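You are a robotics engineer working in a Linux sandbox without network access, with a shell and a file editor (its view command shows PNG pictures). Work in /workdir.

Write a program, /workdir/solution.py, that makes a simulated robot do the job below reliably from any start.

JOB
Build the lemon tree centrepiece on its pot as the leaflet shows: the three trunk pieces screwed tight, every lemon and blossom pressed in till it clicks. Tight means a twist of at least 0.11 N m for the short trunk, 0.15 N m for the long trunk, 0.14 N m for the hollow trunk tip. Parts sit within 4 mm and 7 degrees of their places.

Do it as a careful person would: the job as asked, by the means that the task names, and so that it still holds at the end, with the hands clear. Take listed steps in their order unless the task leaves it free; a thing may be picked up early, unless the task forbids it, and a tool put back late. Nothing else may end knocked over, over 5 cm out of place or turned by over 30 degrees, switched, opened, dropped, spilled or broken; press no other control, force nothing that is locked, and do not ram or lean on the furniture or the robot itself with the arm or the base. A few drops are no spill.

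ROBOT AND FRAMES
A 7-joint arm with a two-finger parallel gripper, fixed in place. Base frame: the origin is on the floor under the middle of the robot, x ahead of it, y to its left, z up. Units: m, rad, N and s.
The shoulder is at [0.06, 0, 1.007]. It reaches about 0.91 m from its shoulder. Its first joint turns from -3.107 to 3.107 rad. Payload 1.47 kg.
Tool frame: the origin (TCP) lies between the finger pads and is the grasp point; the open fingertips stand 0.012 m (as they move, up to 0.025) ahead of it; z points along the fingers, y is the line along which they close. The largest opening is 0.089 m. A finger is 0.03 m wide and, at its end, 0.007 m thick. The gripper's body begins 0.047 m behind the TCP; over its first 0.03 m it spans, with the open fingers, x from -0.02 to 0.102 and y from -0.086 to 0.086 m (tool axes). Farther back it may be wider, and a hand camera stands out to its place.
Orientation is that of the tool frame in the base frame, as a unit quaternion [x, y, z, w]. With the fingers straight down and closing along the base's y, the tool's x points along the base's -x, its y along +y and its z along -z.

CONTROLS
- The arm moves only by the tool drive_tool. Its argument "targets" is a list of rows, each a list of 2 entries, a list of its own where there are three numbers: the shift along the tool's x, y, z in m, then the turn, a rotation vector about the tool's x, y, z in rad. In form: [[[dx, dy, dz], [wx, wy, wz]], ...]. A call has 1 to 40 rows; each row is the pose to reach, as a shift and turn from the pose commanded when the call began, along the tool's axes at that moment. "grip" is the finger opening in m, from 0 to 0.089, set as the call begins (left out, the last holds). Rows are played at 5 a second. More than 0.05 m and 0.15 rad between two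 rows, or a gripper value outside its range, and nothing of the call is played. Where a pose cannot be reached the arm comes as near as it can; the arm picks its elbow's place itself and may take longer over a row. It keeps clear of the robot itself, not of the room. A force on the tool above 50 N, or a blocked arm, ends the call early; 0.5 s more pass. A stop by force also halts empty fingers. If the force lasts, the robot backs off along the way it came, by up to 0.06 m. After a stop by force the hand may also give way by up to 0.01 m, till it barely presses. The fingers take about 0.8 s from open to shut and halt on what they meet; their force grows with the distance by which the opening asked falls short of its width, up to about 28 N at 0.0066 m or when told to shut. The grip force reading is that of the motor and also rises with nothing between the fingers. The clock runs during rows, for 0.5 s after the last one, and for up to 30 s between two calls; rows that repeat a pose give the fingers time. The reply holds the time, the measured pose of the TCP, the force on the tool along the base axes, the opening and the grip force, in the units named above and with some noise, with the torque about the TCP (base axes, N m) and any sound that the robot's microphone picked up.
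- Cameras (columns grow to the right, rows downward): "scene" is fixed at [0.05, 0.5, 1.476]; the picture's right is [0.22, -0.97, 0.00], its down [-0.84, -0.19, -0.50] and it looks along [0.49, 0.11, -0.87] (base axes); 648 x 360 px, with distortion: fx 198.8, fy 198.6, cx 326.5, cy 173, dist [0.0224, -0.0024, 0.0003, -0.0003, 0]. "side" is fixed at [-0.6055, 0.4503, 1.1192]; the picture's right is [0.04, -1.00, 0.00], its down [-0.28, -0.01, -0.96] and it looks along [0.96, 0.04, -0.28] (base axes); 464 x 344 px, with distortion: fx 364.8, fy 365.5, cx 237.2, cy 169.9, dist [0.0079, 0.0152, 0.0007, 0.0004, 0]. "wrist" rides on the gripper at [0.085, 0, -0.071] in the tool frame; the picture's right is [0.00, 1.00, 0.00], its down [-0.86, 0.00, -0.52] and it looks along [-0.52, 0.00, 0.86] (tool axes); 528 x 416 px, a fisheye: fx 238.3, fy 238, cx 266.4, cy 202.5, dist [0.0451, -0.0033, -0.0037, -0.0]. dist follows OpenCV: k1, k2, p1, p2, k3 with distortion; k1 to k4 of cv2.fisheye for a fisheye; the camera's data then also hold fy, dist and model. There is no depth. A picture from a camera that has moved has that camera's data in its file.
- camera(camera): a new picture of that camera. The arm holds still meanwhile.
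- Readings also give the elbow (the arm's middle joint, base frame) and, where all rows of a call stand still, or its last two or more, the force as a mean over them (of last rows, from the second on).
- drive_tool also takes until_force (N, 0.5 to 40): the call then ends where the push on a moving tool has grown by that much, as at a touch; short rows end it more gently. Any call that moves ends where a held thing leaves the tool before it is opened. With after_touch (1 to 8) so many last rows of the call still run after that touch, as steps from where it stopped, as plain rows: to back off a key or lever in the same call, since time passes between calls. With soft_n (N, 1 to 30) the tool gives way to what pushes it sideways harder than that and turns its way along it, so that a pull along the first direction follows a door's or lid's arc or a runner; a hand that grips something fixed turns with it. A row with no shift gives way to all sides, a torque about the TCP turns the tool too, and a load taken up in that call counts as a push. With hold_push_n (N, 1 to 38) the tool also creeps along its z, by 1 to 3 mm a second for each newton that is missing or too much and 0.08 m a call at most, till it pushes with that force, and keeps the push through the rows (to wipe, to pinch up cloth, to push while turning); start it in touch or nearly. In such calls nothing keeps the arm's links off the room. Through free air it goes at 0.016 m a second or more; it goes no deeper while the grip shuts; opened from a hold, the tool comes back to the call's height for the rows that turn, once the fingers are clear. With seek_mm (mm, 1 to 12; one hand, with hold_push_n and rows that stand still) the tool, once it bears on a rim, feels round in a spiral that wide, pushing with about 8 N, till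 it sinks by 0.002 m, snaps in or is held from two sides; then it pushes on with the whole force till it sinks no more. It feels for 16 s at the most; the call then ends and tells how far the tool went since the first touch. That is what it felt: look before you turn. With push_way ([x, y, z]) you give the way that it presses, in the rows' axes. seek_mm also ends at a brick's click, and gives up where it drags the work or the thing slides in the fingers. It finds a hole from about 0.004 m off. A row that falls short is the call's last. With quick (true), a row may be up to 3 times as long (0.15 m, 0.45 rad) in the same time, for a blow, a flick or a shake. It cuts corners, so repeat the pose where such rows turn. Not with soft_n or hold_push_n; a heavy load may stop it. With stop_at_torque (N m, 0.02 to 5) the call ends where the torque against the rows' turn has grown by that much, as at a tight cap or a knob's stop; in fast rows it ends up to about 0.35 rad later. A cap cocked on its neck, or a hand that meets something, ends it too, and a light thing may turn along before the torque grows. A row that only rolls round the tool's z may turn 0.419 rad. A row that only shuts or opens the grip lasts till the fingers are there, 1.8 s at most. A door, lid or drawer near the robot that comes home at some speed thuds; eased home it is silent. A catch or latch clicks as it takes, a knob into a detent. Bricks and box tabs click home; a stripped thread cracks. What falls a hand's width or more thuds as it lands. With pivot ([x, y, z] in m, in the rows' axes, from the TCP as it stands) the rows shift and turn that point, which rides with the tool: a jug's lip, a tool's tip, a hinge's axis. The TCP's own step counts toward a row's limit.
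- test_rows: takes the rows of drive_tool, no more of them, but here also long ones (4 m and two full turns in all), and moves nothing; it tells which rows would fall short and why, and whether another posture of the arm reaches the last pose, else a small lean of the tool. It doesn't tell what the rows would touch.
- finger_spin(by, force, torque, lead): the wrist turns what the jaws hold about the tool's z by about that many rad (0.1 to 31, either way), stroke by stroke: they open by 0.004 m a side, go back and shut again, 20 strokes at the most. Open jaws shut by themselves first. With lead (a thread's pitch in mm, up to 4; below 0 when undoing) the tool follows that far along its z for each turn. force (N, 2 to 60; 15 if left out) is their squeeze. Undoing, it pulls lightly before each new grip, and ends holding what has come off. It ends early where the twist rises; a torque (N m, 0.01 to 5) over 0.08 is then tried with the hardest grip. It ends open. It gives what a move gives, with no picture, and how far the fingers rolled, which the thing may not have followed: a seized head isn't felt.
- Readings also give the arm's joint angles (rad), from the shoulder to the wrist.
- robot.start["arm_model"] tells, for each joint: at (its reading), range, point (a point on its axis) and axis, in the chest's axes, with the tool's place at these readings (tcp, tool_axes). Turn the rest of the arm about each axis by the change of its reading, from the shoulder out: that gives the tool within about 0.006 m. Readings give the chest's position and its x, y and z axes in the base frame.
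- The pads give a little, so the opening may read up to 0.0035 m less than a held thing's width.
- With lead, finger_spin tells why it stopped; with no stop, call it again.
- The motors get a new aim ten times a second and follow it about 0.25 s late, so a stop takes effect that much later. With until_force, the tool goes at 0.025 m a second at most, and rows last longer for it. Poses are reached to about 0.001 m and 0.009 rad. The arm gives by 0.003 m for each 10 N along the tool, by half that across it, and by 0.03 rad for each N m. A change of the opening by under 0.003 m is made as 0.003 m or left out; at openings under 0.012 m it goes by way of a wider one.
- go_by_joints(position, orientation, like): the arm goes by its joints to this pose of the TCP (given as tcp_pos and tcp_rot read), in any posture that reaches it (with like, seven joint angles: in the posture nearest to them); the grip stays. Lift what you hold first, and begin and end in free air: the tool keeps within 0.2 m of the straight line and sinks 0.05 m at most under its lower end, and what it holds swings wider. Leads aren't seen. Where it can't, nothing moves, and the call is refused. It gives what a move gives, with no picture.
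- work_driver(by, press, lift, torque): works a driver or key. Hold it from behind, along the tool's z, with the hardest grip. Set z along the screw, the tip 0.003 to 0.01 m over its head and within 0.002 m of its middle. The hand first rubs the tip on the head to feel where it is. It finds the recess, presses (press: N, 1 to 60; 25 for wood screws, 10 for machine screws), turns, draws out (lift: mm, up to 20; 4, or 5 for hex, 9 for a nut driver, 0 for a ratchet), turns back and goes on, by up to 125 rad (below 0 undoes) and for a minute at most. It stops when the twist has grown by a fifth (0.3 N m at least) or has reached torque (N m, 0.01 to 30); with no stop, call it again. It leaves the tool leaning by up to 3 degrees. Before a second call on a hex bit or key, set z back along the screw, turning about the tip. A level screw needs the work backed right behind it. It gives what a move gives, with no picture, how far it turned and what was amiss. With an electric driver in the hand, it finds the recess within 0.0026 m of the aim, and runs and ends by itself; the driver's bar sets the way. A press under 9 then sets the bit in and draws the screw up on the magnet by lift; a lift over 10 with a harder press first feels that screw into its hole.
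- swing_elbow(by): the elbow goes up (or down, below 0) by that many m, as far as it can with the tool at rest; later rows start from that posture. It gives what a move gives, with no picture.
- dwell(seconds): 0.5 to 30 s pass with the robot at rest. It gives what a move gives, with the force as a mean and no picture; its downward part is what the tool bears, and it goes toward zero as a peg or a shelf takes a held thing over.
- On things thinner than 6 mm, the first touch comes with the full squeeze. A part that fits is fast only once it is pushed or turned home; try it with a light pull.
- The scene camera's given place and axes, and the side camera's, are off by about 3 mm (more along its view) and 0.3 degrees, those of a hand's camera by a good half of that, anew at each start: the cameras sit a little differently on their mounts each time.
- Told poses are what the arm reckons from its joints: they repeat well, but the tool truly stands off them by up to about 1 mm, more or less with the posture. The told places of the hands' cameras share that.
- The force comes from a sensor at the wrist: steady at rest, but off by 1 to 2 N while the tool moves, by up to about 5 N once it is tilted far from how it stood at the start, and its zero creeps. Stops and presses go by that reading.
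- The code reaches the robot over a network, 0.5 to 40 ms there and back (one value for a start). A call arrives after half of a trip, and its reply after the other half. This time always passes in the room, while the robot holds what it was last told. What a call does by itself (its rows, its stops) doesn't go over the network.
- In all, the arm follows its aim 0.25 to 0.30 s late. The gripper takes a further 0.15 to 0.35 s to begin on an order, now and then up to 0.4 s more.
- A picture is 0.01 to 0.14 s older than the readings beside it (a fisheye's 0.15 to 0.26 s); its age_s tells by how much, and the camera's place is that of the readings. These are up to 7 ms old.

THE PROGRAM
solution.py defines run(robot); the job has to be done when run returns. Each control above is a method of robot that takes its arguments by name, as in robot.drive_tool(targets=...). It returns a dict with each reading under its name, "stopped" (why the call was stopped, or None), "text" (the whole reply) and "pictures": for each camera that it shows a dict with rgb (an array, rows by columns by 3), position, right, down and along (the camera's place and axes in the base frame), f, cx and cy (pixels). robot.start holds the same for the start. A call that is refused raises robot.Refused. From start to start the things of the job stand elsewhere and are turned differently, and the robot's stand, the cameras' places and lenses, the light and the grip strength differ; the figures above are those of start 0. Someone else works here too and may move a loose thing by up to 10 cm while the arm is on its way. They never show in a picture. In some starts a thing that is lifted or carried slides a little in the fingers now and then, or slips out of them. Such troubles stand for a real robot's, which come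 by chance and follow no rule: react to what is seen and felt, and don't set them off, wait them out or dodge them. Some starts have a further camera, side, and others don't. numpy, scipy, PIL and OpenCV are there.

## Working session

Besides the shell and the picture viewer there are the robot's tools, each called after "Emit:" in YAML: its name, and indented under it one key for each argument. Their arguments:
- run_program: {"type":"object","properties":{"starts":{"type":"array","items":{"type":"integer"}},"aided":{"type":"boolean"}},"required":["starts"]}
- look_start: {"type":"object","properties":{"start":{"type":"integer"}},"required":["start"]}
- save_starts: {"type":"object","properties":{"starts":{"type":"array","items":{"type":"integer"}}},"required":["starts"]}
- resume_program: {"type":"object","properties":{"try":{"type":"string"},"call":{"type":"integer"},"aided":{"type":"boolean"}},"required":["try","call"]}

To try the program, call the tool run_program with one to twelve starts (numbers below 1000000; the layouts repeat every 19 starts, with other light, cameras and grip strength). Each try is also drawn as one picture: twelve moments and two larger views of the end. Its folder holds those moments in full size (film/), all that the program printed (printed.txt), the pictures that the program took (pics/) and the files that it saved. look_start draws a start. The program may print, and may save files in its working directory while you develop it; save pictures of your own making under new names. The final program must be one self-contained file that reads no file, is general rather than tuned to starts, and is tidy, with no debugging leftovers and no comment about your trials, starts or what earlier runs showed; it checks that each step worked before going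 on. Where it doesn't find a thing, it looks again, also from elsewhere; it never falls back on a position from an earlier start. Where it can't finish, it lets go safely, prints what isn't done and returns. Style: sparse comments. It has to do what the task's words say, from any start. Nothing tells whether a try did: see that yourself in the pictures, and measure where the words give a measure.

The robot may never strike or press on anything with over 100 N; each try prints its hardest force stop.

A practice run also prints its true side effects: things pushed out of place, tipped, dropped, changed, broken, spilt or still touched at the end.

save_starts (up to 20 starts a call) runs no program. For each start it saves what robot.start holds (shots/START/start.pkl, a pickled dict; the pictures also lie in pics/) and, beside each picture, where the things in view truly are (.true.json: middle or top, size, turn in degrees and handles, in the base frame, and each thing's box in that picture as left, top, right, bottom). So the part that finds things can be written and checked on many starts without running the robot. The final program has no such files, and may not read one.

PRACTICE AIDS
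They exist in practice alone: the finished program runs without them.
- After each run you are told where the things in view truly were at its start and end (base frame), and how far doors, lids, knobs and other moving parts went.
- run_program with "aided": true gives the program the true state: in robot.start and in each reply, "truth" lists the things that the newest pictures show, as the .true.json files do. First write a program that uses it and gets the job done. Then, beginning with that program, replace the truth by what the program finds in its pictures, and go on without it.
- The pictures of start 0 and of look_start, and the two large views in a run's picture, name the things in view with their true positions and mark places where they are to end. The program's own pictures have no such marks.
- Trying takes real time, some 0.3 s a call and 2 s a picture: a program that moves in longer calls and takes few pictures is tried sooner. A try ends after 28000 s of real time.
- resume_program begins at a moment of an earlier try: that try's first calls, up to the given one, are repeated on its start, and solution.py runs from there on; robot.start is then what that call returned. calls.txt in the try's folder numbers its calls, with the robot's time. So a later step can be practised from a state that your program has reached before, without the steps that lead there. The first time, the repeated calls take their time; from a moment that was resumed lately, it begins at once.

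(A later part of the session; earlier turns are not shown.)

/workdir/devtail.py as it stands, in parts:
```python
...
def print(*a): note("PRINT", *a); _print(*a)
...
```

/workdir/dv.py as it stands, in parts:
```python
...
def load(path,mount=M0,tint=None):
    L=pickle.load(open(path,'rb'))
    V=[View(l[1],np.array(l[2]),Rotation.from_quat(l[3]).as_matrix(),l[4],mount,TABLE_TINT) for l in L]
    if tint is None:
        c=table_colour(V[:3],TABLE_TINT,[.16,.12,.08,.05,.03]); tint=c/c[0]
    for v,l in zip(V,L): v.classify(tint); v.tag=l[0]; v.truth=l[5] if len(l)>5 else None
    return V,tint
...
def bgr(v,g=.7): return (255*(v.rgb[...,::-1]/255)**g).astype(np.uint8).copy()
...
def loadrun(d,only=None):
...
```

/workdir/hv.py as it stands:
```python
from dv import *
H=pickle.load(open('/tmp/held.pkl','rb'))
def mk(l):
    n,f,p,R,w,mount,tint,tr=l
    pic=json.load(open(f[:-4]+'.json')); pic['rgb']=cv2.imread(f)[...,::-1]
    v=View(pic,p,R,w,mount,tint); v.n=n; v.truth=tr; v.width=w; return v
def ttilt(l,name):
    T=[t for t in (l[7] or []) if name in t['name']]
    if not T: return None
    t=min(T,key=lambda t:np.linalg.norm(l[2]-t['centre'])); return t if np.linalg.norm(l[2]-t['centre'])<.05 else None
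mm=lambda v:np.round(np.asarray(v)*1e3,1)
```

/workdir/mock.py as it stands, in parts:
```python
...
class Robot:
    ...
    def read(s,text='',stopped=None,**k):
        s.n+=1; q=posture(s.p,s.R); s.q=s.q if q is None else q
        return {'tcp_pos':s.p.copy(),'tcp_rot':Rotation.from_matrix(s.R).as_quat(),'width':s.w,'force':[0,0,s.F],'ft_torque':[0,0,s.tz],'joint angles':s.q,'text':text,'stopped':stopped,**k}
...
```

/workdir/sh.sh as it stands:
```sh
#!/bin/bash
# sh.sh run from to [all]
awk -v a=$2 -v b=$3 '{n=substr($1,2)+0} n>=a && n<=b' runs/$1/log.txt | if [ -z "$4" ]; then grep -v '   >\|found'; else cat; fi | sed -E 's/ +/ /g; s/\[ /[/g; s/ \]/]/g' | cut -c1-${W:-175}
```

View /workdir/v/a.png

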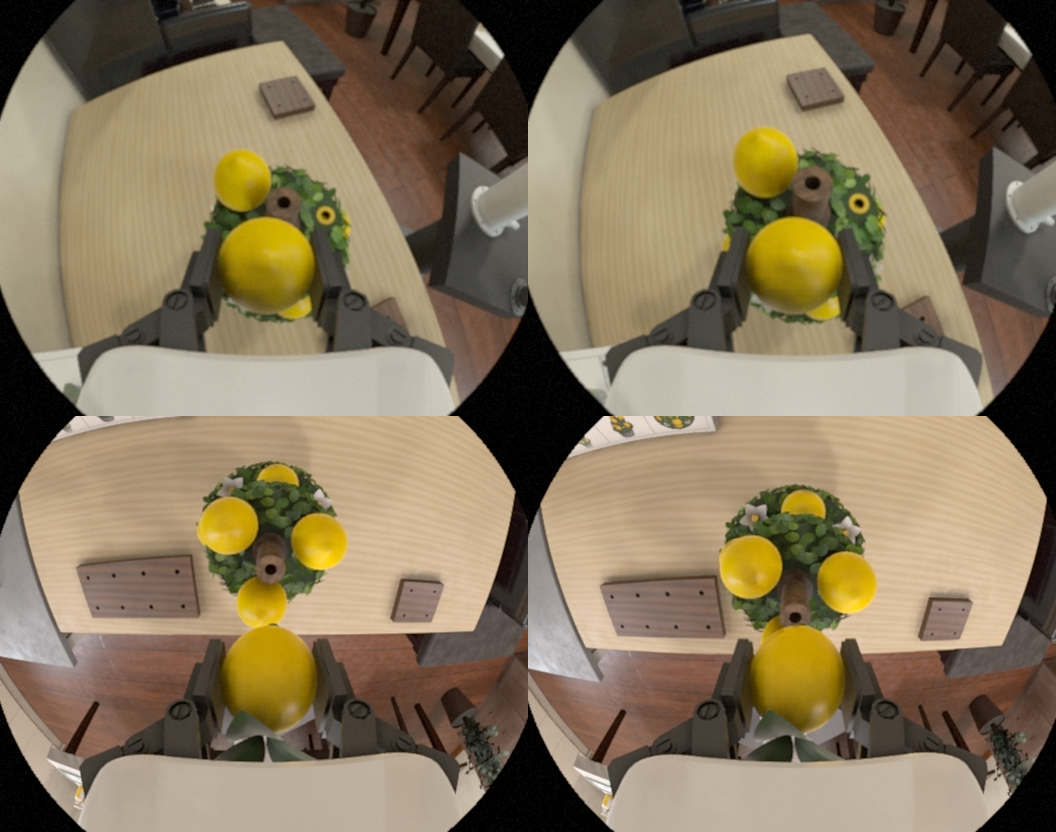

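```bash
cd /workdir && for d in runs/024*; do echo $d; grep "twists\|plan.*trunk" $d/log.txt | sed -E 's/ +/ /g; s/\[ /[/g; s/ \]/]/g; s/0\././g' | awk '/plan/{k=$3" "$4} /twists/{print k,$0}' | grep "trunk tip\|long"; done; ./sh.sh 024_start56 1066 1130 all | grep -v measure | cut -c1-150
```

```text
runs/024_start51
long trunk #282 twists [.11 .12 .14 .14 .13 .15 .15 .19 .17 .18 .15 .13]
long trunk #291 twists [.22 .2 .23 .24 .26 .27]
runs/024_start52
long trunk #465 twists [.13 .13 .12 .14 .15 .15 .14 .18 .18 .16 .18 .21]
long trunk #469 twists [.31]
runs/024_start53
long trunk #277 twists [.15 .14 .2 .17 .13 .14 .21 .24 .25 .28]
long trunk #290 twists [.24 .22 .2 .16 .19 .23 .21 .25 .26 .28]
trunk tip #954 twists [.1 .13 .1 .13 .11 .12 .11 .09 .08 .04 .08 .17]
trunk tip #969 twists [.15 .17 .23 .18 .17 .15 .2 .13 .16 .12 .1 .09]
trunk tip #975 twists [.2 .22 .28]
runs/024_start54
long trunk #379 twists [.13 .14 .14 .16 .14 .21 .2 .18 .17 .14 .17 .19]
long trunk #384 twists [.26 .27]
trunk tip #1087 twists [.14 .14 .15 .16 .14 .15 .21 .23 .23 .24 .25 .29]
trunk tip #1102 twists [.12 .13 .1 .1 .08 .07 .1 .15 .17 .22 .22 .23]
trunk tip #1117 twists [.16 .13 .12 .1 .11 .09 .07 .14 .14 .2 .2 .22]
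runs/024_start55
long trunk #447 twists [.13 .13 .12 .14 .15 .18 .13 .14 .19 .18 .17 .14]
long trunk #462 twists [.15 .18 .2 .22 .25 .25 .24 .22 .22 .19 .19 .19]
long trunk #472 twists [.18 .15 .18 .2 .22 .26 .27]
trunk tip #1305 twists [.13 .14 .17 .13 .13 .13 .19 .2 .2 .2 .2 .23]
trunk tip #1320 twists [.13 .11 .09 .08 .07 .04 .05 .13 .18 .12 .19 .22]
trunk tip #1335 twists [.13 .12 .12 .1 .07 .07 .05 .12 .15 .13 .19 .21]
runs/024_start56
long trunk #313 twists [.13 .14 .15 .15 .15 .17 .15 .15 .19 .18 .19 .17]
long trunk #322 twists [.19 .2 .21 .23 .24 .27]
trunk tip #1100 twists [.09 .07 .06 .04 .07 .13 .11 .15 .14 .14 .15 .11]
trunk tip #1115 twists [.14 .12 .12 .13 .1 .1 .09 .07 .05 .03 .12 .16]
trunk tip #1130 twists [.14 .13 .12 .13 .1 .1 .09 .08 .08 .05 . .13]
trunk tip #1190 twists [.17 .17 .15 .14 .13 .12 .11 .1 .07 .06 .05 .12]
trunk tip #1205 twists [.16 .15 .15 .14 .13 .13 .12 .11 .09 .07 .04 .03]
trunk tip #1220 twists [.19 .16 .15 .14 .15 .13 .11 .12 .08 .07 .07 .05]
runs/024_start61
long trunk #358 twists [.12 .14 .14 .16 .15 .15 .15 .15 .15 .15 .12 .11]
long trunk #373 twists [.19 .21 .24 .26 .24 .2 .22 .24 .18 .16 .14 .12]
trunk tip #1010 twists [.13 .14 .13 .16 .14 .15 .18 .17 .2 .2 .22 .23]
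trunk tip #1025 twists [.13 .1 .09 .08 .08 .05 .04 .13 .16 .16 .18 .21]
trunk tip #1040 twists [.14 .11 .11 .09 .1 .05 .05 .1 .13 .17 .18 .2]
runs/024_start62
long trunk #486 twists [.13 .13 .13 .15 .14 .14 .15 .17 .24 .22 .21 .19]
long trunk #501 twists [.13 .17 .2 .22 .23 .25 .26 .26 .24 .24 .24 .2]
long trunk #512 twists [.18 .16 .17 .18 .21 .25 .26 .28]
trunk tip #1573 twists [.07 .1 .13 .07 .12 .12 .13 .13 .12 .11 .09 .09]
trunk tip #1586 twists [.13 .13 .15 .18 .19 .22 .23 .23 .24 .28]
trunk tip #1599 twists [.1 .08 .06 .06 .13 .18 .13 .17 .23 .27]
#1066 > drive 6 t1514 [566. 8.9 1022.8] M [0.5 0.8 -0.1] Tz 0.03 w 0.0219 
#1067 > drive t1516 [566.1 9.1 1021.2] M [0.4 0.9 -0.1] Tz 0.05 w 0.0219 
#1068 > drive t1517 [566.2 8.9 1020.3] M [0.6 0.8 -0.1] Tz 0.04 w 0.0219 
#1069 > drive t1518 [566.4 9.2 1018.9] M [0.5 0.8 -0.] Tz 0.05 w 0.0219 
#1070 > drive t1519 [565.8 9.7 1017.5] M [0.8 0.8 -0.1] Tz 0.06 w 0.0219 
#1071 > drive t1520 [566.1 9.6 1015.1] M [0.6 0.8 -0.] Tz 0.04 w 0.0219 
#1071 peck 0 [-0.5 0.6 -5.] [0.14 0.1 0.03]
#1072 > drive t1521 [565.9 9.6 1014.1] M [0.4 0.7 0.] Tz 0.04 w 0.0219 
#1073 > drive t1522 [565.7 9.7 1011.9] M [0.4 0.8 0.] Tz 0.05 w 0.0219 
#1074 > drive t1523 [566.4 9.6 1009.8] M [3. 0.9 0.] Tz 0.03 w 0.0219 
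#1075 > drive t1525 [566.5 9.6 1009.7] M [0.7 0.8 3.6] Tz 0.03 w 0.0219 
#1076 > drive t1526 [566.7 9.6 1009.7] M [0.3 0.8 5.1] Tz 0.03 w 0.0219 
#1076 down [0.1 0.6 5.6] 5.22
#1077 > drive t1527 [566.6 9.5 1009.7] M [1.1 1.1 0.8] Tz 0.03 w 0.0219 
#1078 > drive 0.027999999999999997 t1528 [566.6 9.5 1009.7] M [0.6 0.8 0.3] Tz 0.04 w 0.0281 
#1079 > drive t1530 [566.7 9.2 1059.4] F [0.6 1.1 -0.1] Tz 0.06 w 0.0281 
#1080 > drive 0.038 t1531 [566.6 9.2 1059.5] M [0.3 1. -0.1] Tz 0.05 w 0.0381 
#1081 > drive t1532 [562.4 9.7 1064.8] F [0.6 0.3 0.2] Tz 0.01 w 0.0381 
#1082 > go_by t1533 [562.5 9.7 1064.4] F [0.5 0.5 -0.1] Tz 0.01 w 0.0381 
#1083 > drive 6 t1536 [563.6 9.1 1009.6] M [0.4 0.5 0.2] Tz 0.03 w 0.0381 
#1084 > drive 6 t1537 [562.8 10. 1009.6] M [0.4 0.5 0.2] Tz 0.02 w 0.0381 
#1085 > finge 31.0 15.0 0.12 1.25 t1599 [564. 9.8 1005.] M [0.3 0.6 -0.] Tz 0.02 w 0.0337 ['fingers rolled: 18.326', 'strokes: 7']
#1086 > finge 15.806741228718344 15.0 0.12 1.25 t1644 [563.4 9.3 1003.7] M [0.5 0.4 -0.1] Tz 0.02 w 0.0325 the twist at the wrist rose to the torque a
#1087 > drive t1646 [563.1 9.6 1003.6] F [0.5 0.7 -0.1] Tz 0.02 w 0.0325 
#1088 > drive 0.0 t1647 [563.1 9.7 1003.6] M [0.4 0.8 0.] Tz 0.02 w 0.0219 
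#1089 > drive t1648 [563. 9.8 1003.6] M [0.3 0.7 -0.1] Tz 0.11 w 0.0219 
#1090 > drive t1649 [563.3 9.7 1003.6] M [0.3 0.8 -0.2] Tz 0.09 w 0.0219 
#1091 > drive t1650 [563.3 9.8 1003.6] M [0.5 0.9 -0.2] Tz 0.08 w 0.0216 
#1092 > drive t1652 [563.2 9.8 1003.6] M [0.5 0.8 -0.2] Tz 0.06 w 0.0216 
#1093 > drive t1653 [563.2 10. 1003.7] M [0.4 0.6 -0.1] Tz 0.09 w 0.0216 
#1094 > drive t1654 [563.2 10. 1003.7] M [0.3 0.5 -0.1] Tz 0.15 w 0.0216 
#1095 > drive t1655 [563.3 10. 1003.7] M [0.5 0.8 -0.1] Tz 0.13 w 0.0216 
#1096 > drive t1656 [563.3 10. 1003.7] M [0.6 0.5 -0.1] Tz 0.17 w 0.0213 
#1097 > drive t1657 [563.3 10.1 1003.7] M [0.5 0.6 -0.1] Tz 0.16 w 0.0213 
#1098 > drive t1658 [563.3 10.1 1003.7] M [0.3 0.5 -0.1] Tz 0.16 w 0.0213 
#1099 > drive t1660 [563.5 10. 1003.7] M [-1.1 1.5 0.1] Tz 0.17 w 0.0213 
#1100 > drive t1661 [563.5 10. 1003.8] M [0.5 1.5 0.] Tz 0.13 w 0.0213 
#1100 twists [0.09 0.07 0.06 0.04 0.07 0.13 0.11 0.15 0.14 0.14 0.15 0.11]
#1101 > drive 0.027999999999999997 t1662 [563.5 9.5 1003.8] M [0.5 0.8 0.] Tz 0.02 w 0.0275 
#1102 > drive t1663 [563.5 9.5 1003.7] F [0.4 0.6 -0.3] Tz 0.02 w 0.0275 
#1103 > drive 0.0 t1664 [563.5 9.7 1003.8] M [0.6 0.9 -0.2] Tz 0.03 w 0.0219 
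#1104 > drive t1666 [563.4 9.8 1003.8] M [0.6 1. -0.1] Tz 0.16 w 0.0219 
#1105 > drive t1667 [563.4 9.9 1003.8] M [0.5 0.8 -0.1] Tz 0.14 w 0.0219 
#1106 > drive t1668 [563.4 9.9 1003.7] M [0.5 0.4 -0.1] Tz 0.14 w 0.0219 
#1107 > drive t1669 [563.4 10. 1003.8] M [0.5 0.6 -0.3] Tz 0.15 w 0.0219 
#1108 > drive t1670 [563.4 10. 1003.7] M [0.7 0.6 -0.2] Tz 0.12 w 0.0219 
#1109 > drive t1671 [563.4 10. 1003.7] M [0.3 0.8 -0.2] Tz 0.12 w 0.0219 
#1110 > drive t1672 [563.4 10. 1003.7] M [0.4 0.7 -0.1] Tz 0.11 w 0.0219 
#1111 > drive t1674 [563.4 10. 1003.7] M [0.5 0.5 -0.2] Tz 0.09 w 0.0219 
#1112 > drive t1675 [563.4 10. 1003.7] M [0.5 0.4 0.] Tz 0.07 w 0.0216 
#1113 > drive t1676 [563.3 10.1 1003.7] M [0.5 0.5 -0.] Tz 0.05 w 0.0216 
#1114 > drive t1677 [563.1 10. 1003.7] M [1.3 1. -0.] Tz 0.14 w 0.0216 
#1115 > drive t1678 [563.3 9.9 1003.7] M [-0.6 2. 0.4] Tz 0.18 w 0.0213 
#1115 twists [0.14 0.12 0.12 0.13 0.1 0.1 0.09 0.07 0.05 0.03 0.12 0.16]
#1116 > drive 0.027999999999999997 t1679 [563.4 9.1 1003.8] M [0.2 1. -0.] Tz 0.02 w 0.0275 
#1117 > drive t1681 [563.6 9. 1003.7] F [0.7 0.5 -0.1] Tz 0.02 w 0.0275 
#1118 > drive 0.0 t1682 [563.6 9.4 1003.7] M [0.6 1.4 -0.2] Tz 0.05 w 0.0216 
#1119 > drive t1683 [563.5 9.5 1003.7] M [0.1 1.6 -0.1] Tz 0.16 w 0.0219 
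#1120 > drive t1684 [563.5 9.7 1003.7] M [0.7 1.2 -0.2] Tz 0.15 w 0.0219 
#1121 > drive t1685 [563.3 9.6 1003.7] M [0.7 1. 0.1] Tz 0.14 w 0.0219 
#1122 > drive t1686 [563.3 9.7 1003.7] M [0.6 0.6 -0.] Tz 0.15 w 0.0219 
#1123 > drive t1688 [563.3 9.7 1003.7] M [0.5 0.4 -0.1] Tz 0.12 w 0.0219 
#1124 > drive t1689 [563.3 9.7 1003.7] M [0.6 0.6 -0.] Tz 0.12 w 0.0219 
#1125 > drive t1690 [563.3 9.7 1003.7] M [0.5 0.9 -0.1] Tz 0.11 w 0.0219 
#1126 > drive t1691 [563.3 9.8 1003.7] M [0.5 0.6 -0.1] Tz 0.1 w 0.0219 
#1127 > drive t1692 [563.3 9.8 1003.7] M [0.6 0.6 -0.1] Tz 0.1 w 0.0219 
#1128 > drive t1693 [563.2 9.8 1003.6] M [0.5 0.5 0.] Tz 0.07 w 0.0216 
#1129 > drive t1694 [563.3 9.6 1003.7] M [0.7 1.8 -0.1] Tz 0.02 w 0.0216 
#1130 > drive t1696 [563.3 9.7 1003.6] M [0.6 1.4 -0.1] Tz 0.15 w 0.0216 
#1130 twists [0.14 0.13 0.12 0.13 0.1 0.1 0.09 0.08 0.08 0.05 0. 0.13]
```

```bash
cd /workdir && cat mock.py | head -70; ./sh.sh 024_start52 1497 1519 all | cut -c1-160
```

```text
"""Kinematic stand-in for the robot: tests planning and control flow without pictures."""
import sys,time,re,builtins
builtins.mm=lambda v:np.round(np.asarray(v)*1e3,1); builtins.versus=lambda *a:''
import dv
from dv import *
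G=dv.__dict__
class Robot:
    class Refused(Exception): pass
    def __init__(s):
        s.p=np.array([.52,-.05,1.03]); s.R=orientation(0); s.w=.0888; s.F=0; s.tz=0; s.n=0; s.q=posture(s.p,s.R); s.looks=0
        s.start=s.read(); s.start['pictures']={'wrist':dict(right=s.R[:,1],down=s.R[:,0],along=-s.R[:,2],position=s.p)}
    def read(s,text='',stopped=None,**k):
        s.n+=1; q=posture(s.p,s.R); s.q=s.q if q is None else q
        return {'tcp_pos':s.p.copy(),'tcp_rot':Rotation.from_matrix(s.R).as_quat(),'width':s.w,'force':[0,0,s.F],'ft_torque':[0,0,s.tz],'joint angles':s.q,'text':text,'stopped':stopped,**k}
    def go_by_joints(s,position,orientation,like): s.p=np.array(position); s.R=Rotation.from_quat(orientation).as_matrix(); s.F=0; return s.read()
    def dwell(s,seconds): return s.read()
    def finger_spin(s,**k): s.p[2]-=.005; return s.read(stopped='x',**{'fingers rolled':25})
    def drive_tool(s,targets,grip=None,**k):
        d,w=map(np.array,targets[-1]); s.p=s.p+s.R@d; s.R=s.R@rot(w); text=''
        s.tz=.3 if abs(w[2])>.02 and s.w<.001 else 0
        if grip is not None: s.w=grip if grip>0 or B.held is None else B.held.kind.width
        s.F=0
        if B.held is not None and s.floor is not None:
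            s.F=max(0,(s.floor-(s.p+s.R@B.held.base)[2])*1800)
            if s.F>8 and B.held.kind not in TRUNKS+WREATHS: text='heard: snap'
        return s.read(text)
    floor=None
def trial(scene,verbose=False):
    global B
    pot,leaf,front,table,trays,parts=scene
    robot=Robot(); B=Builder(robot); log=[]
    G['note']=lambda *a: log.append(' '.join(map(str,a))) if a[0]=='plan' else None
    def look(): robot.looks+=1; return V()
    class V:
        def __init__(s): s.tcp,s.tool,s.eye,s.round_fingers=robot.p,robot.R,robot.p,None
        def past(s,a): return s
        limited_to=past
    B.hand.look=look; G['fit']=lambda g,*a,**k:Part(g.kind,g.base,g.turn,.8); G['is_gone']=lambda *a:False
    B.find_pot=lambda:None; B.calibrate_on=lambda p:None; B.survey=lambda:None
    B.built=[Part(POT,pot)]; B.front=front; B.table=table; B.fixed=np.r_[leaflet_points(leaf,front),fence_points(table),trays]; B.loose=[copy(p) for p in parts]
    ap=B.approach
    def approach(seat,spin): robot.floor=None; ap(seat,spin); robot.floor=seat.place.base[2]+THREAD*(seat.kind in TRUNKS and seat.entry>0)
    B.approach=approach; lg=B.let_go
    def let_go(z): lg(z); robot.floor=None
    B.let_go=let_go; t=time.time()
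    try: B.build(); res='ok'
    except Trouble as e: res='FAIL %s at %d'%(e,len(B.built))
    short=' '.join('%s%s/%s%s'%(l.split()[1][:2],*re.search(r'score (\S+) tilt (\S+)',l).groups(),'*' if l.endswith('entry 0.0') else '') for l in log)
    print(res,'calls',robot.n,'looks',robot.looks,'%.0fs'%(time.time()-t),short if verbose or res!='ok' else re.findall(r'\S+\*',short),flush=True)
def scene_of(run,rng=(40,66)):
    d=glob.glob('/workdir/runs/*'+run)[-1]; f='/tmp/scene_%s.pkl'%os.path.basename(d)
    if not os.path.exists(f):
        G['note']=lambda *a:None
        pot=np.array(re.search(r'mount .*\] \[(.*)\]',open(d+'/log.txt').read()).group(1).split(),float)
        import ev; vs=ev.scene(d,ev.surveys(d)[0])[0]; ch=Chart([v.past([Part(POT,pot)]) for v in vs],pot,.72,.003); T=ch.table_top()
        leaf,front=Chart(vs,pot,.7,.005).leaflet(heading(pot))
        pickle.dump((pot,leaf,front,T,ch.trays(ch.within(T)),[(p.kind.name,p.base,p.turn) for p in identify(ch,ch.within(T),KIT)]),open(f,'wb'))
    s=pickle.load(open(f,'rb')); return (*s[:5],[Part(KINDS[n],b,t) for n,b,t in s[5]])
if __name__=='__main__':
    for run,sc in [(r,scene_of(r)) for r in sys.argv[1:]]: print(run,end=' '); trial(sc,True)
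#1497 > drive t2147 [448.1 225.9 955.6] F [0.1 -0.2 -0.3] Tz 0.01 w 0.0536 
#1497 plan blossom [0.3768 0.1188 0.7421] score -1.39 tilt 1.57 entry 0.013
#1497 detours ()
#1498 > drive 0.047 t2149 [448.2 225.8 955.5] M [0.1 -0.2 -0.4] Tz 0.01 w 0.0464 
#1499 > drive t2157 [418.6 140.9 886.7] F [0. -0.3 -0.3] Tz 0.02 w 0.0464 
#1500 > go_by t2158 [418.4 141.6 885.9] F [0.1 -0.2 -0.3] Tz 0.03 w 0.0464 
#1501 > drive t2159 [418.9 140.8 876.4] F [0.4 -0.1 -0.4] Tz 0.02 w 0.0464 
#1503 measure blossom [-0.3 0. 0.1] [-0.3 1.4 -5.2] 0.47 [0.3765 0.1189 0.7422] | true-me [-2.2 -0.3 -0.2] tilt 75/74.2
#1503 measure blossom [-0.3 0. 0.1] [-0.3 1.4 -5.2] 0.47 [0.3765 0.1189 0.7422] | true-me [-2.2 -0.3 -0.2] tilt 75/74.2
#1504 > drive t2161 [419. 141.1 886.1] F [0.1 0. -0.3] Tz 0.02 w 0.0464 
#1505 > go_by t2162 [418.9 141. 886.1] F [0.2 -0.2 -0.4] Tz 0.03 w 0.0464 
#1506 > drive t2163 [418.8 141.7 811.2] F [0.2 -0.2 -0.3] Tz 0.02 w 0.0468 
#1508 measure blossom [-0.1 -0.4 1.2] [10. -14. 15.7] 0.54 [0.3764 0.1184 0.7434] | true-me [-1.8 -0.1 -1.8] tilt 75/73.2
#1508 measure blossom [-0.5 -0.4 1.4] [12.8 -14.1 13.7] 0.53 [0.3763 0.1184 0.7435] | true-me [-1.7 -0.2 -2.] tilt 75/73.1
#1509 > drive 6 t2165 [417.3 141.8 813.2] M [0.2 -0.2 -0.2] Tz 0.03 w 0.0464 
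#1510 > drive 6 t2168 [418. 140.9 778.6] M [0.3 0. -0.] Tz 0.02 w 0.0464 
#1512 measure blossom [-2.1 -1.1 1.2] [16.4 -31.1 1.] 0.52 [0.3742 0.1174 0.7448] | true-me [0.7 1. -4.] tilt 75/71.1
#1512 measure blossom [-1.7 -1. 2.] [15. -37.1 7.1] 0.50 [0.3751 0.1179 0.7442] | true-me [-0.4 0.5 -3.1] tilt 75/71.8
#1513 > drive 6 t2170 [416.2 140.6 779.8] M [0.2 0. -0.1] Tz 0.02 w 0.0464 
#1514 > drive 0.0 t2172 [416.4 140.6 779.9] M [0.2 -0. -0.1] Tz 0.02 w 0.0317 
#1515 > drive t2173 [416.3 139.9 814.6] F [0.2 -0.4 -0.2] Tz 0.03 w 0.0317 
#1517 held True [-0.1 0.7 -0.1] [0. -0.7 -8.9] 0.50 | true-me [-0.3 0.4 -2.] tilt 75/71.8
#1517 held False [0.6 0.8 -1.8] [-0. -14.3 -0.1] 0.55 | true-me [0.7 1.1 -3.8] tilt 75/71.0
#1517 PRINT Setback: there is no free way
#1519 > drive t2178 [416. 140.1 854.2] F [0.4 -0.3 -0.2] Tz 0.03 w 0.0317 
#1519 PRINT Setback: there is no free way
```

```bash
cd /workdir && python3 st.py 024_start62 024_start54 | sed -E 's/ +/ /g' | cut -c1-2300; ./sh.sh 024_start62 1099 1125 all | cut -c1-150
```

```text
start54 #92!Setback blossom is not where it #133!Setback leafy lemon is not where | #188 short trunk p1 [-0.1 -0.1 6.] tw12:0.26 tw1:0.27 | #266 large wreath slid p1 [0.5 -0.2 0.4] | #319 long trunk p1 [0.2 -0.5 5.1] tw12:0.21 tw2:0.27 | #399 lemon t0.15 slid p8 [-1.8 -0. 0.9] F16 c1 | #503 lemon p3 [0.5 0.7 1.2] F18 c1 | #575 lemon p1 [0.3 0.5 0.5] F18 c1 | #636 lemon p1 [0.1 0.3 0.] F20 c1 | #694 blossom t0.30 slid slid p2 [-0.1 0.5 0.6] F19 c1 | #756 blossom t0.30 p1 [0.7 0.3 -0.9] F15 c1 | #813 blossom t0.30 p1 [0.3 -0. -0.6] F18 c1 | #871 blossom t0.30 slid p3 [0.8 -0.6 -0.9] F17 c1 | #941 small wreath slid slid p1 [0.6 -0.2 1.1] | #1009 trunk tip t0.30 p3 [1.4 1.2 6.5] tw12:0.29 tw12:0.23 tw12:0.22 | #1131 lemon t-0.75 #1154!there is no free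 way #1156!there is no free way slid | #1242 lemon t1.20 p1 [0.4 -0.1 3.1] F19 c1 | #1296 lemon t-0.52 p7 [1.8 -0.2 1.5] F18 c1 #1398!no lemon was found | #1451 lemon t0.45 #1466!lemon is not where it was | #1505 lemon t0.45 #1515!lemon is not where it was | #1554 lemon t-0.42 #1560!there is no free way | #1598 lemon t0.45 #1613!lemon is not where it was | #1652 lemon t0.45 #1666!lemon is not where it was #1666!SKIPPED lemon lemon is not where | #1666 leafy lemon t-0.75 #1681!leafy lemon is not where it was #1719!no leafy lemon can be reached | #1771 leafy lemon t-0.62 #1786!hand met something #1824!no leafy lemon can be reached #1860!no leafy lemon can be reached #1896!no leafy lemon can be reached #1896!SKIPPED leafy lemon no leafy lem #1901!Not done: lemon, leafy lemon
start62 | #256 short trunk p1 [-0.2 0. 5.4] tw8:0.31 tw8:0.27 tw8:0.30 | #361 large wreath p1 [-0.1 0.2 0.] | #418 long trunk p1 [-0.4 -0.2 5.3] tw12:0.24 tw12:0.26 tw8:0.28 | #527 lemon t-1.20 p2 [0.5 -0.3 1.] F18 c1 | #592 lemon p1 [0.6 0.2 0.6] F20 c1 | #651 lemon p1 [0.3 0.2 0.3] F17 c1 | #704 lemon p2 [-0.5 0.1 1.] F22 c1 | #768 blossom t-1.57 #796!large wreath is not where it was #803!large wreath is not where it was slid | #871 blossom t0.30 p8 [1.3 -0.8 1.4] F17 c1 | #973 blossom t-0.30 p2 [0.7 0.2 -0.1] F16 c1 | #1037 blossom t0.30 slid p1 [0.3 -0.1 -0.] F18 c1 | #1099 blossom t0.60('lay',) #1113!hand met something | #1162 blossom t0.60('lay',) #1176!hand met something | #1225 blossom t0.60('lay',) #1238!hand met something | #1287 blossom t0.60('lay',) #1301!hand met something | #1350 blossom t0.60('lay',) #1363!hand met something | #1412 blossom t0.60('lay',) #1425!hand met something #1425!SKIPPED blossom hand met somethi | #1425 small wreath p1 [-0.2 -0.2 0.1] | #1501 trunk tip t-0.15 p1 [-0.3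 -0. 6.1] tw12:0.13 tw10:0.28 tw10:0.27 | #1613 lemon slid p1 [0.4 -0.2 2.] F20 c1 | #1675 lemon p6 [1. -0.7 2.9] F20 c1 | #1766 lemon p2 [0.3 0.9 1.3] F22 c1 #1828!no leafy lemon was found | #1888 leafy lemon t1.35 #1893!there is no free way | #1954 leafy lemon t1.35 #1959!there is no free way | #2020 leafy lemon t1.35 #2025!there is no free way | #2086 leafy lemon t1.35 #2091!there is no free way | #2152 leafy lemon t1.35 #2157!there is no free way #2157!SKIPPED leafy lemon there is no #2162!Not done: blossom, leafy lemon
#1099 > drive t1644 [567.1 163.8 962.3] F [0. 0.4 0.3] Tz 0.01 w 0.0367 
#1099 plan blossom [0.6456 -0.131 0.7421] score -0.53 tilt 0.60 entry 0.013
#1099 detours ('lay',)
#1100 > drive 0.07088385546396711 t1648 [567.2 163.7 962.1] M [-0.1 0.5 0.4] Tz 0.01 w 0.0708 
#1101 > drive t1649 [566.4 163.2 993.4] F [-0.1 0.6 0.] Tz 0.03 w 0.0708 
#1102 > drive t1654 [549. 28.8 913.6] F [0. 0.9 0.3] Tz 0.01 w 0.0708 
#1103 > go_by t1656 [548.3 29.2 913.3] F [0.1 0.2 0.2] Tz 0.01 w 0.0708 
#1104 > drive t1656 [548. 29.4 865.9] F [0.1 0.5 0.7] Tz 0.0 w 0.0708 
#1106 measure blossom [0.3 -0.3 -0.3] [-0.3 1.4 10.9] 0.57 [0.4814 0.0124 0.7418] | true-me [-2.1 0. 1.1] tilt 75/76.1
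#1106 measure blossom [0.3 -0.3 -0.3] [-0.3 1.4 10.9] 0.57 [0.4814 0.0124 0.7418] | true-me [-2.1 0. 1.1] tilt 75/76.1
#1107 > drive t1659 [548.1 28.9 884.4] F [0. 0.5 0.4] Tz 0.0 w 0.0708 
#1108 > drive t1660 [525.5 9.9 819.5] F [-0.2 0.8 0.3] Tz 0.01 w 0.0708 
#1109 > go_by t1661 [526.3 9.1 819.7] F [0.1 0.7 0.5] Tz 0.01 w 0.0708 
#1110 > drive t1662 [525.9 10.4 807.3] F [0.1 0.6 0.6] Tz 0.0 w 0.0708 
#1112 measure blossom [0.2 -0.2 0.4] [0.4 -11.6 1.9] 0.45 [0.4816 0.0122 0.7422] | true-me [-2.2 0.2 0.4] tilt 75/75.5
#1112 measure blossom [0.4 -0.3 -0.6] [-0. 1.1 12.4] 0.53 [0.4816 0.0124 0.7415] | true-me [-2.3 -0. 1.4] tilt 75/76.1
#1113 > drive 6 t1665 [527.1 10.3 776.3] F [-0.1 0.3 1.7] Tz 0.02 w 0.0708 stopped in row 4: the force on the tool changed by as much as was aske ["st
#1113 PRINT Setback: the hand met something
#1114 > drive t1667 [526.7 10.6 816.4] F [-0.1 0.6 0.4] Tz 0.01 w 0.0708 
#1115 > drive t1668 [526. 10.3 850.4] F [0.3 0.5 0.6] Tz 0.0 w 0.0708 
#1116 > drive t1676 [273.5 351.6 1004.6] F [0.2 0.8 0.6] Tz 0.0 w 0.0708 
#1117 > drive t1679 [162. 366.9 1050.6] F [0.4 0.7 0.3] Tz 0.0 w 0.0708 
#1118 > go_by t1680 [161.9 365.8 1050.4] F [0.1 0.7 0.5] Tz -0.01 w 0.0708 
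#1121 > drive t1683 [339.4 258.3 1050.5] F [0.3 0.6 0.4] Tz 0.0 w 0.0708 
#1122 > go_by t1684 [338.4 258.6 1049.7] F [0.1 0.5 0.6] Tz 0.01 w 0.0708 
#1125 > drive t1688 [432.2 74.5 1049.] F [-0.4 0.6 0.6] Tz 0.01 w 0.0708 
```

```bash
cd /workdir && grep -h "#1113 " runs/024_start62/log.txt | cut -c1-400; cat > /tmp/a.py <<'E'
from hv import *
V=loadrun('024_start62',(1106,1112)); ims=[bgr(v) for v in V.values()]
for v in V.values(): print(v.n,v.tcp,v.tool[:,2],v.tool[:,0],[ (t['centre'],t['yaw'],t['tilt']) for t in v.truth if 'blossom' in t['name'] and t['tilt']>20])
V=loadrun('024_start54',(1455,1466)); ims+=[bgr(v) for v in V.values()][-2:]
V=loadrun('024_start54',(1670,1681)); ims+=[bgr(v) for v in V.values()][-1:]
V=loadrun('024_start54',(1775,1786)); ims+=[bgr(v) for v in V.values()][-1:]
cv2.imwrite('v/a.png',np.vstack([np.hstack(ims[:3]),np.hstack(ims[3:])]))
E
python3 -c "exec(open('/tmp/a.py').read())"; ./sh.sh 024_start54 1451 1466;  ./sh.sh 024_start54 1666 1681; ./sh.sh 024_start54 1771 1786 all | cut -c1-140 | tail -7; grep -h mount runs/024_start62/log.txt runs/024_start54/log.txt
```

```text
#1113   > drive 6 t1665 [527.1  10.3 776.3] F [-0.1  0.3  1.7] Tz 0.02 w 0.0708 stopped in row 4: the force on the tool changed by as much as was aske ["stopped in row 4: the force on the tool changed by as much as was asked; the commanded pose now lies on the row's line, as far alo"]
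#1113 PRINT Setback: the hand met something
1106 [0.5479 0.0294 0.8658] [-0.003  -0.0033 -1.    ] [-0.751  -0.6603  0.0044] [([0.504, 0.011, 0.749], 48.0, 75)]
1112 [0.526  0.0103 0.8076] [ 0.0005  0.0045 -1.    ] [-0.7493 -0.6623 -0.0033] [([0.504, 0.011, 0.749], 48.0, 75)]
#1451 round 13 2 2 []
#1451 plan lemon [0.6241 0.5756 0.7352] score 0.40 tilt 0.45 entry 0.013
#1451 detours ()
#1457 measure lemon [4.7 -2.9 -1.5] [0. 0. 0.] 0.27 [0.6288 0.5727 0.7337] | true-me [2.2 20.3 -8.7] tilt 86/0.0
#1457 measure lemon [4.7 -2.9 -1.5] [0. 0. 0.] 0.27 [0.6288 0.5727 0.7337] | true-me [2.2 20.3 -8.7] tilt 86/0.0
#1462 measure lemon [0.3 0.3 -1.] [0. 0. 0.] 0.24 [0.6291 0.573 0.7327] | true-me [1.9 20. -7.7] tilt 86/0.0
#1462 measure lemon [5. -1.5 -3.8] [0. 0. 0.] 0.29 [0.6291 0.5741 0.7314] | true-me [1.9 18.9 -6.4] tilt 86/0.0
#1466 measure lemon [-1.6 -0.1 -1.7] [0. 0. 0.] 0.14 [0.6275 0.574 0.7297] | true-me [3.5 19. -4.7] tilt 86/0.0
#1466 PRINT Setback: the lemon is not where it was
#1666 measure lemon [-0.4 2. -2.5] [0. 0. 0.] 0.15 [0.629 0.5764 0.7286] | true-me [2. 16.6 -3.6] tilt 86/0.0
#1666 PRINT Setback: the lemon is not where it was
#1666 PRINT SKIPPED lemon the lemon is not where it was
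#1666 plan leafy lemon [0.6125 0.6354 0.7404] score -0.34 tilt -0.75 entry 0.013
#1666 detours ()
#1672 measure leafy lemon [0.4 0.5 -1.] [0. 0. 0.] 0.29 [0.613 0.6359 0.7394] 
#1672 measure leafy lemon [0.4 0.5 -1.] [0. 0. 0.] 0.29 [0.613 0.6359 0.7394] 
#1677 measure leafy lemon [-0.2 -0. -0.9] [0. 0. 0.] 0.27 [0.6127 0.6359 0.7385] 
#1677 measure leafy lemon [0.3 0.5 -1.3] [0. 0. 0.] 0.29 [0.6128 0.6359 0.7391] 
#1681 measure leafy lemon [0.5 0.6 -1.4] [0. 0. 0.] 0.21 [0.6133 0.6365 0.7377] 
#1681 PRINT Setback: the leafy lemon is not where it was
#1782 measure leafy lemon [0.8 0.3 0.5] [0. 0. 0.] 0.28 [0.6138 0.6363 0.7392] 
#1782 measure leafy lemon [1.1 0.6 -0.] [0. 0. 0.] 0.27 [0.6137 0.6363 0.7397] 
#1783 > drive 6 t2691 [607.4 632.6 865.5] M [0.1 0.3 -0.4] Tz -0.01 w 0.0628 
#1784 > drive 6 t2692 [607.3 632.6 866.8] M [0.1 0.2 -0.5] Tz -0.02 w 0.0628 
#1785 > drive 6 t2693 [608.7 632.8 866.7] M [0.1 0.7 -0.4] Tz -0.05 w 0.0624 
#1786 > drive 6 t2697 [608.9 635.6 805.3] F [-0.1 0.8 0.] Tz -0.02 w 0.0624 stopped in row 8: the force on the tool changed by as much as wa
#1786 PRINT Setback: the hand met something
#39 mount [  82.2    1.1  -67.  -430.5 -424.2 1526.1] [0.6141 0.1109 0.7376]
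#39 mount [  82.7    0.   -69.6 -429.3 -424.5 1524.4] [0.6136 0.1595 0.7388]
```

View /workdir/v/a.png

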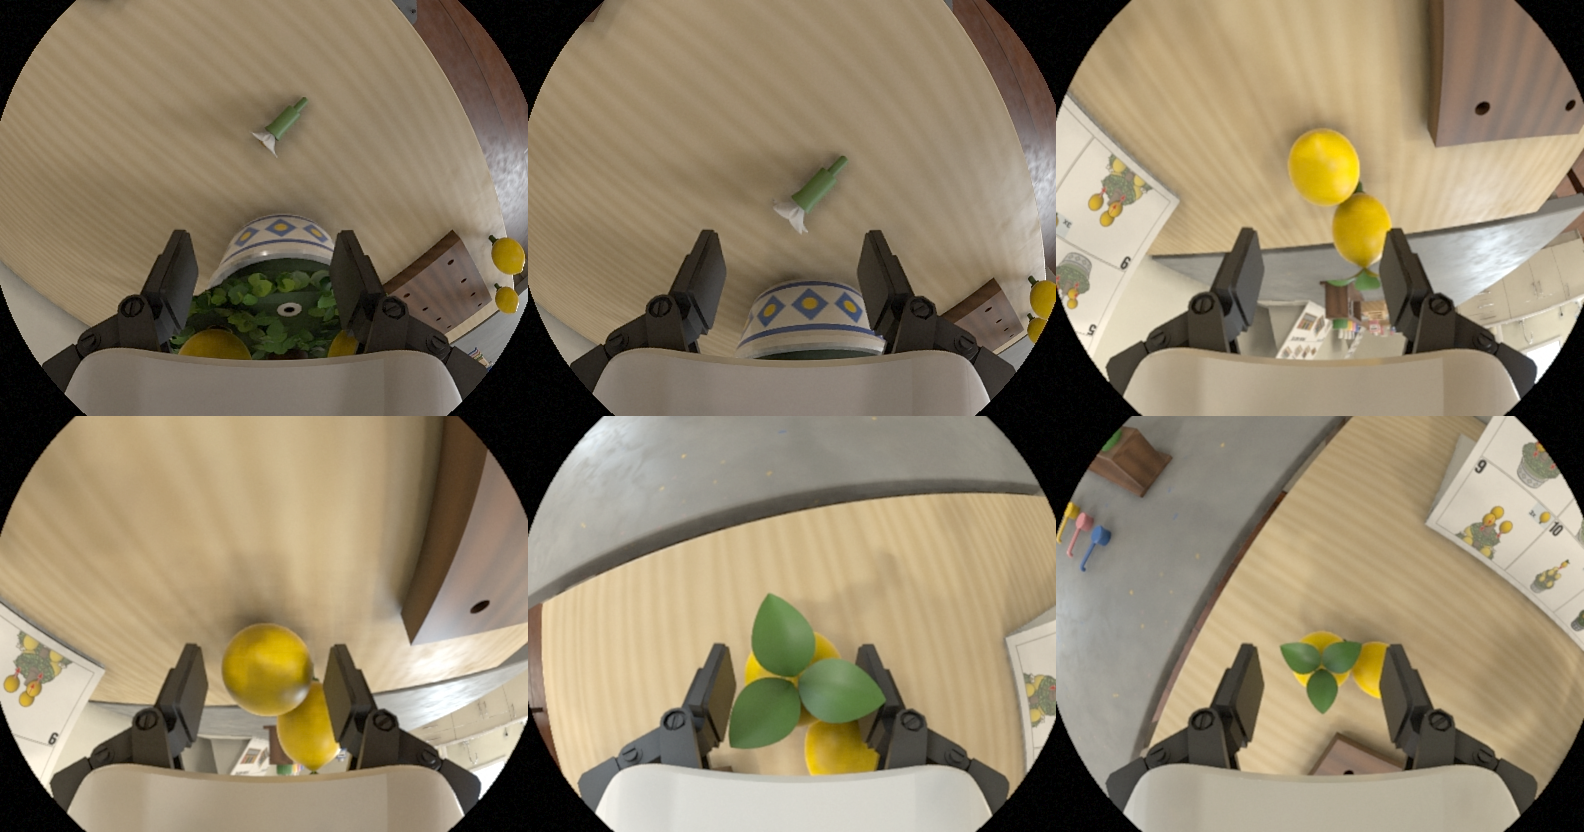

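```bash
cd /workdir && python3 st.py 024_start53 024_start55 024_start56 024_start61 | sed -E 's/ +/ /g; s/\| #[0-9]+ [a-z ]+(t0.30|t-0.30|t0.15|t-0.15)? (slid )*p[0-9] \[[^]]*\] (F[0-9]+ c1|tw[^|]*)? ?/./g' | cut -c1-1500; python3 - <<'E'
import pickle
m=pickle.load(open('/workdir/runs/024_start62/meta.pkl','rb'))
print({t['name']:t['size'] for x in m[:30] for t in x[6]})
E
./sh.sh 024_start53 1457 1520 all | cut -c1-130 | grep -v "measure\|held F" | sed -n '10,60p'
```

```text
start53 ..............| #1049 lemon #1060!lemon is not where it was | #1108 lemon t-0.90 #1243!lemon does not go in p16 #1445!lemon does not go in p28 #1452!there is no free way #1454!there is no free way #1456!there is no free way #1456!SKIPPED lemon there is no free w | #1457 lemon #1458!there is no free way #1459!table cannot be overlooked #1460!table cannot be overlooked | #1491 lemon t-1.20 #1512!there is no free way #1514!there is no free way .| #1641 leafy lemon #1783!leafy lemon does not go in p16 p22 [1.4 -1.8 1.4] F17 c1 #1966!Not done: lemon
start55 .......| #753 blossom t0.75 slid p1 [-0.2 -1.1 2.4] F14 c1 | #810 blossom t1.35 #952!blossom does not go in p16 p2 [0.6 1.7 5.] F12 c1 ..| #1122 small wreath slid p10 [-1.2 1.1 -1.4] .| #1349 lemon #1492!lemon does not go in p16 p19 [1.6 2.2 2.8] F18 c1 .| #1716 lemon t1.20('lay',) | #1807 lemon t1.20 slid #1830!small wreath is not where it was p1 [0.6 -0.6 6.7] F13 c1 | #1862 leafy lemon slid #2002!leafy lemon does not go in p16 #2201!leafy lemon does not go in p28 | #2272 leafy lemon t1.35 #2277!there is no free way | #2327 leafy lemon t1.35 #2332!there is no free way | #2382 leafy lemon t1.35 #2387!there is no free way | #2438 leafy lemon t1.35 #2443!there is no free way #2443!SKIPPED leafy lemon there is no #2448!Not done: leafy lemon
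start56 .........| #707 blossom t0.30 slid p16 [1.7 1.6 -0.9] F16 c1 ....| #1289 lemon #1305!lemon is not where it was | #1356 lemon t-1.20 p1 [0.4 -1. 2.] F22 c1 ..#1527!The lemon tree is built.
start61 .............| #1054 lemon t-0.42 #1065!lemon is not where it was | #1116 lemon t-1.57 p1 [0.3 0.2 1.1] F20 c1 ..| #1292 leafy lemon t-0.62 #1321!trunk tip is not where it was #1326!trunk tip is not where it was .#1447!The lemon tree is built.
{'large leaf wreath': [0.176, 0.176, 0.03], 'small leaf wreath': [0.12, 0.12, 0.03], 'short trunk': [0.028, 0.028, 0.078], 'long trunk': [0.025, 0.025, 0.106], 'hollow trunk tip': [0.022, 0.022, 0.046], 'lemon pick': [0.047, 0.047, 0.074], 'blossom pick': [0.032, 0.03, 0.051]}
#1461 > drive t2156 [540.9 106.9 1030.5] F [0. -1.1 0.8] Tz 0.13 w 0.0628 
#1462 > drive t2161 [629.9 -111.7 1071.] F [0.6 -0.6 0.4] Tz 0.02 w 0.0628 
#1463 > go_by t2162 [628.7 -113.1 1070.] F [0.6 -0.7 0.4] Tz 0.02 w 0.0628 
#1466 > drive t2166 [607.4 190.7 1070.] F [0.4 -1.3 0.3] Tz 0.06 w 0.0628 
#1467 > go_by t2167 [607.6 190.4 1070.2] F [0.5 -0.9 0.6] Tz 0.04 w 0.0628 
#1470 > drive t2170 [431.3 443.4 1070.3] F [0.3 -1.3 0.6] Tz 0.05 w 0.0628 
#1471 > go_by t2171 [431.8 444.6 1069.7] F [0.4 -1.1 0.9] Tz 0.04 w 0.0628 
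#1474 > drive t2175 [156.8 573.1 1069.7] F [0.4 -0.9 0.6] Tz 0.02 w 0.0628 
#1475 > go_by t2176 [156.4 571.8 1069.7] F [0.7 -1.1 0.9] Tz 0.03 w 0.0628 
#1477 tree [4. 0. 1.7] 0.2591876
#1477 round 4 3 3 [('lemon', array([656. , 318.7, 763.3]), np.float32(0.58))]
#1478 > drive t2183 [676.4 278.6 944.1] F [0.5 -0.7 0.7] Tz -0.01 w 0.0628 
#1479 > go_by t2184 [677.9 280.7 945.3] F [0.6 -0.7 0.8] Tz 0.0 w 0.0628 
#1480 > drive t2185 [677.9 279.4 875.] F [0.5 -0.8 1.3] Tz -0.01 w 0.0628 
#1483 > drive t2188 [677.8 280.1 944.6] F [0.6 -1. 1.1] Tz 0.0 w 0.0628 
#1484 > drive t2192 [678.1 280.5 873.7] F [0.4 -0.7 0.8] Tz 0.0 w 0.0628 
#1485 > go_by t2193 [678.1 280.8 873.2] F [0.7 -0.5 0.7] Tz 0.0 w 0.0628 
#1488 > drive t2199 [677.3 280.8 874.1] F [0.5 -0.6 1.1] Tz -0.01 w 0.0628 
#1489 > go_by t2200 [677.7 279.9 873.8] F [0.8 -0.7 0.7] Tz 0.0 w 0.0628 
#1491 round 7 3 3 [('lemon', array([656.5, 318.3, 759.]), np.float32(0.72))]
#1491 found lemon [0.2247 0.5406 0.74] 0.76 
#1491 found lemon [0.6565 0.3183 0.759] 0.72 [0.4934 -0.8655 0.0865]
#1491 found leafy lemon [0.226 0.6898 0.7402] 0.55 
#1491 plan lemon [0.6565 0.3183 0.759] score 0.07 tilt -1.20 entry 0.013
#1491 detours ()
#1492 > drive 0.063 t2206 [677.6 279.7 873.5] M [0.8 -0.7 0.7] Tz 0.0 w 0.0628 
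#1493 > drive t2208 [642.1 344.9 882.2] F [0.4 -1. 1.] Tz 0.0 w 0.0628 
#1494 > go_by t2209 [642. 343.7 882.] F [0.6 -1. 1.1] Tz 0.0 w 0.0628 
#1495 > drive t2210 [642.4 343.5 873.9] F [0.6 -0.7 1.3] Tz 0.01 w 0.0628 
#1498 > drive t2212 [679.5 278.9 841.4] F [0.2 -0.8 1.4] Tz -0.01 w 0.0628 
#1499 > go_by t2213 [679.8 278. 840.3] F [0.4 -0.8 1.2] Tz 0.01 w 0.0628 
#1500 > drive t2214 [678.7 277.4 822.7] F [0.5 -0.8 0.9] Tz 0.0 w 0.0628 
#1503 > drive 6 t2216 [679.5 278.8 823.1] M [0.4 -1. 1.] Tz 0.0 w 0.0628 
#1504 > drive 6 t2219 [679.4 278. 773.2] M [0.4 -0.9 0.9] Tz 0.0 w 0.0628 
#1507 > drive 6 t2222 [679.4 278. 773.3] M [0.4 -0.9 1.] Tz 0.0 w 0.0628 
#1508 > drive 6 t2223 [679.2 278.6 772.7] M [0.5 -0.8 1.1] Tz 0.01 w 0.0628 
#1509 > drive 0.0 t2225 [679.2 278.6 772.9] M [0.6 -0.8 1.2] Tz 0.01 w 0.0473 
#1510 > drive t2226 [678.6 277.9 807.7] F [0.3 -0.8 0.6] Tz 0.0 w 0.0473 
#1512 held True [-0.1 0.1 -0.1] [0.3 2.8 4.2] 0.39 | true-me [1.4 -0.4 0.3] tilt 82/83.3
#1512 PRINT Setback: there is no free way
#1514 > drive t2231 [678.9 278.5 847.7] F [0.4 -1.1 0.8] Tz 0.0 w 0.0473 
#1514 PRINT Setback: there is no free way
#1516 > drive t2234 [679.1 277.5 888.] F [0.5 -1.1 0.4] Tz -0.01 w 0.0473 
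#1517 > drive t2240 [548.3 110.4 828.1] F [0.3 -0.9 0.4] Tz 0.13 w 0.0473 
#1518 > go_by t2241 [548.3 109.6 828.] F [-0.1 -1.1 0.4] Tz 0.12 w 0.0473 
#1520 held True [-0.1 -0. 0.1] [-0.2 -0.3 -2.4] 0.50 | true-me [0.1 0.8 0.1] tilt 1/0.1
```

```bash
cd /workdir && cat ev.py | head -40; ls /tmp/scene_* 2>/dev/null
```

```text
"""Checks identify() on the surveys of earlier runs against the truth."""
import sys,re,time,builtins
import dv
from dv import *
G=dv.__dict__; G['note']=lambda *a:None; builtins.mm=lambda v:np.round(np.asarray(v)*1e3,1)
NAME={LEMON:'lemon pick',LEAFY_LEMON:'lemon pick',BLOSSOM:'blossom pick',SHORT_TRUNK:'short trunk',LONG_TRUNK:'long trunk',TRUNK_TIP:'hollow trunk tip',LARGE_WREATH:'large leaf wreath',SMALL_WREATH:'small leaf wreath'}
KIND={v:k for k,v in NAME.items() if k is not LEAFY_LEMON}
MID={LEMON:.037,LEAFY_LEMON:.037,BLOSSOM:.0255,SHORT_TRUNK:.039,LONG_TRUNK:.053,TRUNK_TIP:.023,LARGE_WREATH:.015,SMALL_WREATH:.015}
def surveys(d):
    return [int(n) for n in re.findall(r'#(\d+) tree',open(d+'/log.txt').read())]
def scene(d,n):
    meta=pickle.load(open(d+'/meta.pkl','rb')); ns=surveys(d); prev=max([m for m in ns if m<n],default=0)
    ms=[]
    for m in reversed([m for m in meta if prev<m[0]<=n]):
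        if m[1][2]<1.04 or len(ms)==(9 if prev==0 else 13): break
        ms.append(m[0])
    V=list(loadrun(d,(min(ms),n)).values())
    pot=np.array(re.search(r'mount .*\] \[(.*)\]',open(d+'/log.txt').read()).group(1).split(),float)
    T={}
    for v in V:
        for t in v.truth or []:
            if t['centre'][2]>.7: T[t['name'],tuple(np.round(t['centre'],2))]=t
    T=[t for i,t in enumerate(T.values()) if all(np.linalg.norm(np.subtract(t['centre'],u['centre']))>.008 for u in list(T.values())[:i])]
    built=[Part(POT,pot)]; loose=[]
    for t in T:
        k=KIND[t['name']]; c=np.array(t['centre'])
        if apart(c,pot)<.08 and c[2]>.82 and t['tilt']<10: built.append(Part(k,c-MID[k]*UP,rot(np.radians(t['yaw'])*UP)))
        else: loose.append(t)
    return V,built,loose
def nearest(p,T):
    c=p.at(MID[p.kind]); U=[t for t in T if t['name']==NAME[p.kind]]
    if not U: return None,1
    t=min(U,key=lambda t:np.linalg.norm(c-t['centre'])); return t,np.linalg.norm(c-t['centre'])
def chart_of(V,built):
    ch=Chart([v.past(built) for v in V],built[0].base,.72,.003); return ch,ch.within(ch.table_top())&~ch.within(leaflet_points(*Chart(V,built[0].base,.7,.005).leaflet(heading(built[0].base))))
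def check(d,n):
    V,built,T=scene(d,n); t0=time.time(); ch,area=chart_of(V,built); wanted=list(KIT)
    for p in built[1:]: wanted.remove(p.kind)
    F=identify(ch,area,wanted); out=[]; used=[]
    for p in F:
/tmp/scene_018_start21.pkl
/tmp/scene_018_start27.pkl
/tmp/scene_018_start32.pkl
/tmp/scene_021_start38.pkl
/tmp/scene_021_start39.pkl
/tmp/scene_021_start41.pkl
/tmp/scene_021_start42.pkl
/tmp/scene_021_start43.pkl
/tmp/scene_021_start44.pkl
/tmp/scene_023_start46.pkl
/tmp/scene_023_start47.pkl
/tmp/scene_023_start48.pkl
/tmp/scene_023_start49.pkl
/tmp/scene_023_start50.pkl
```

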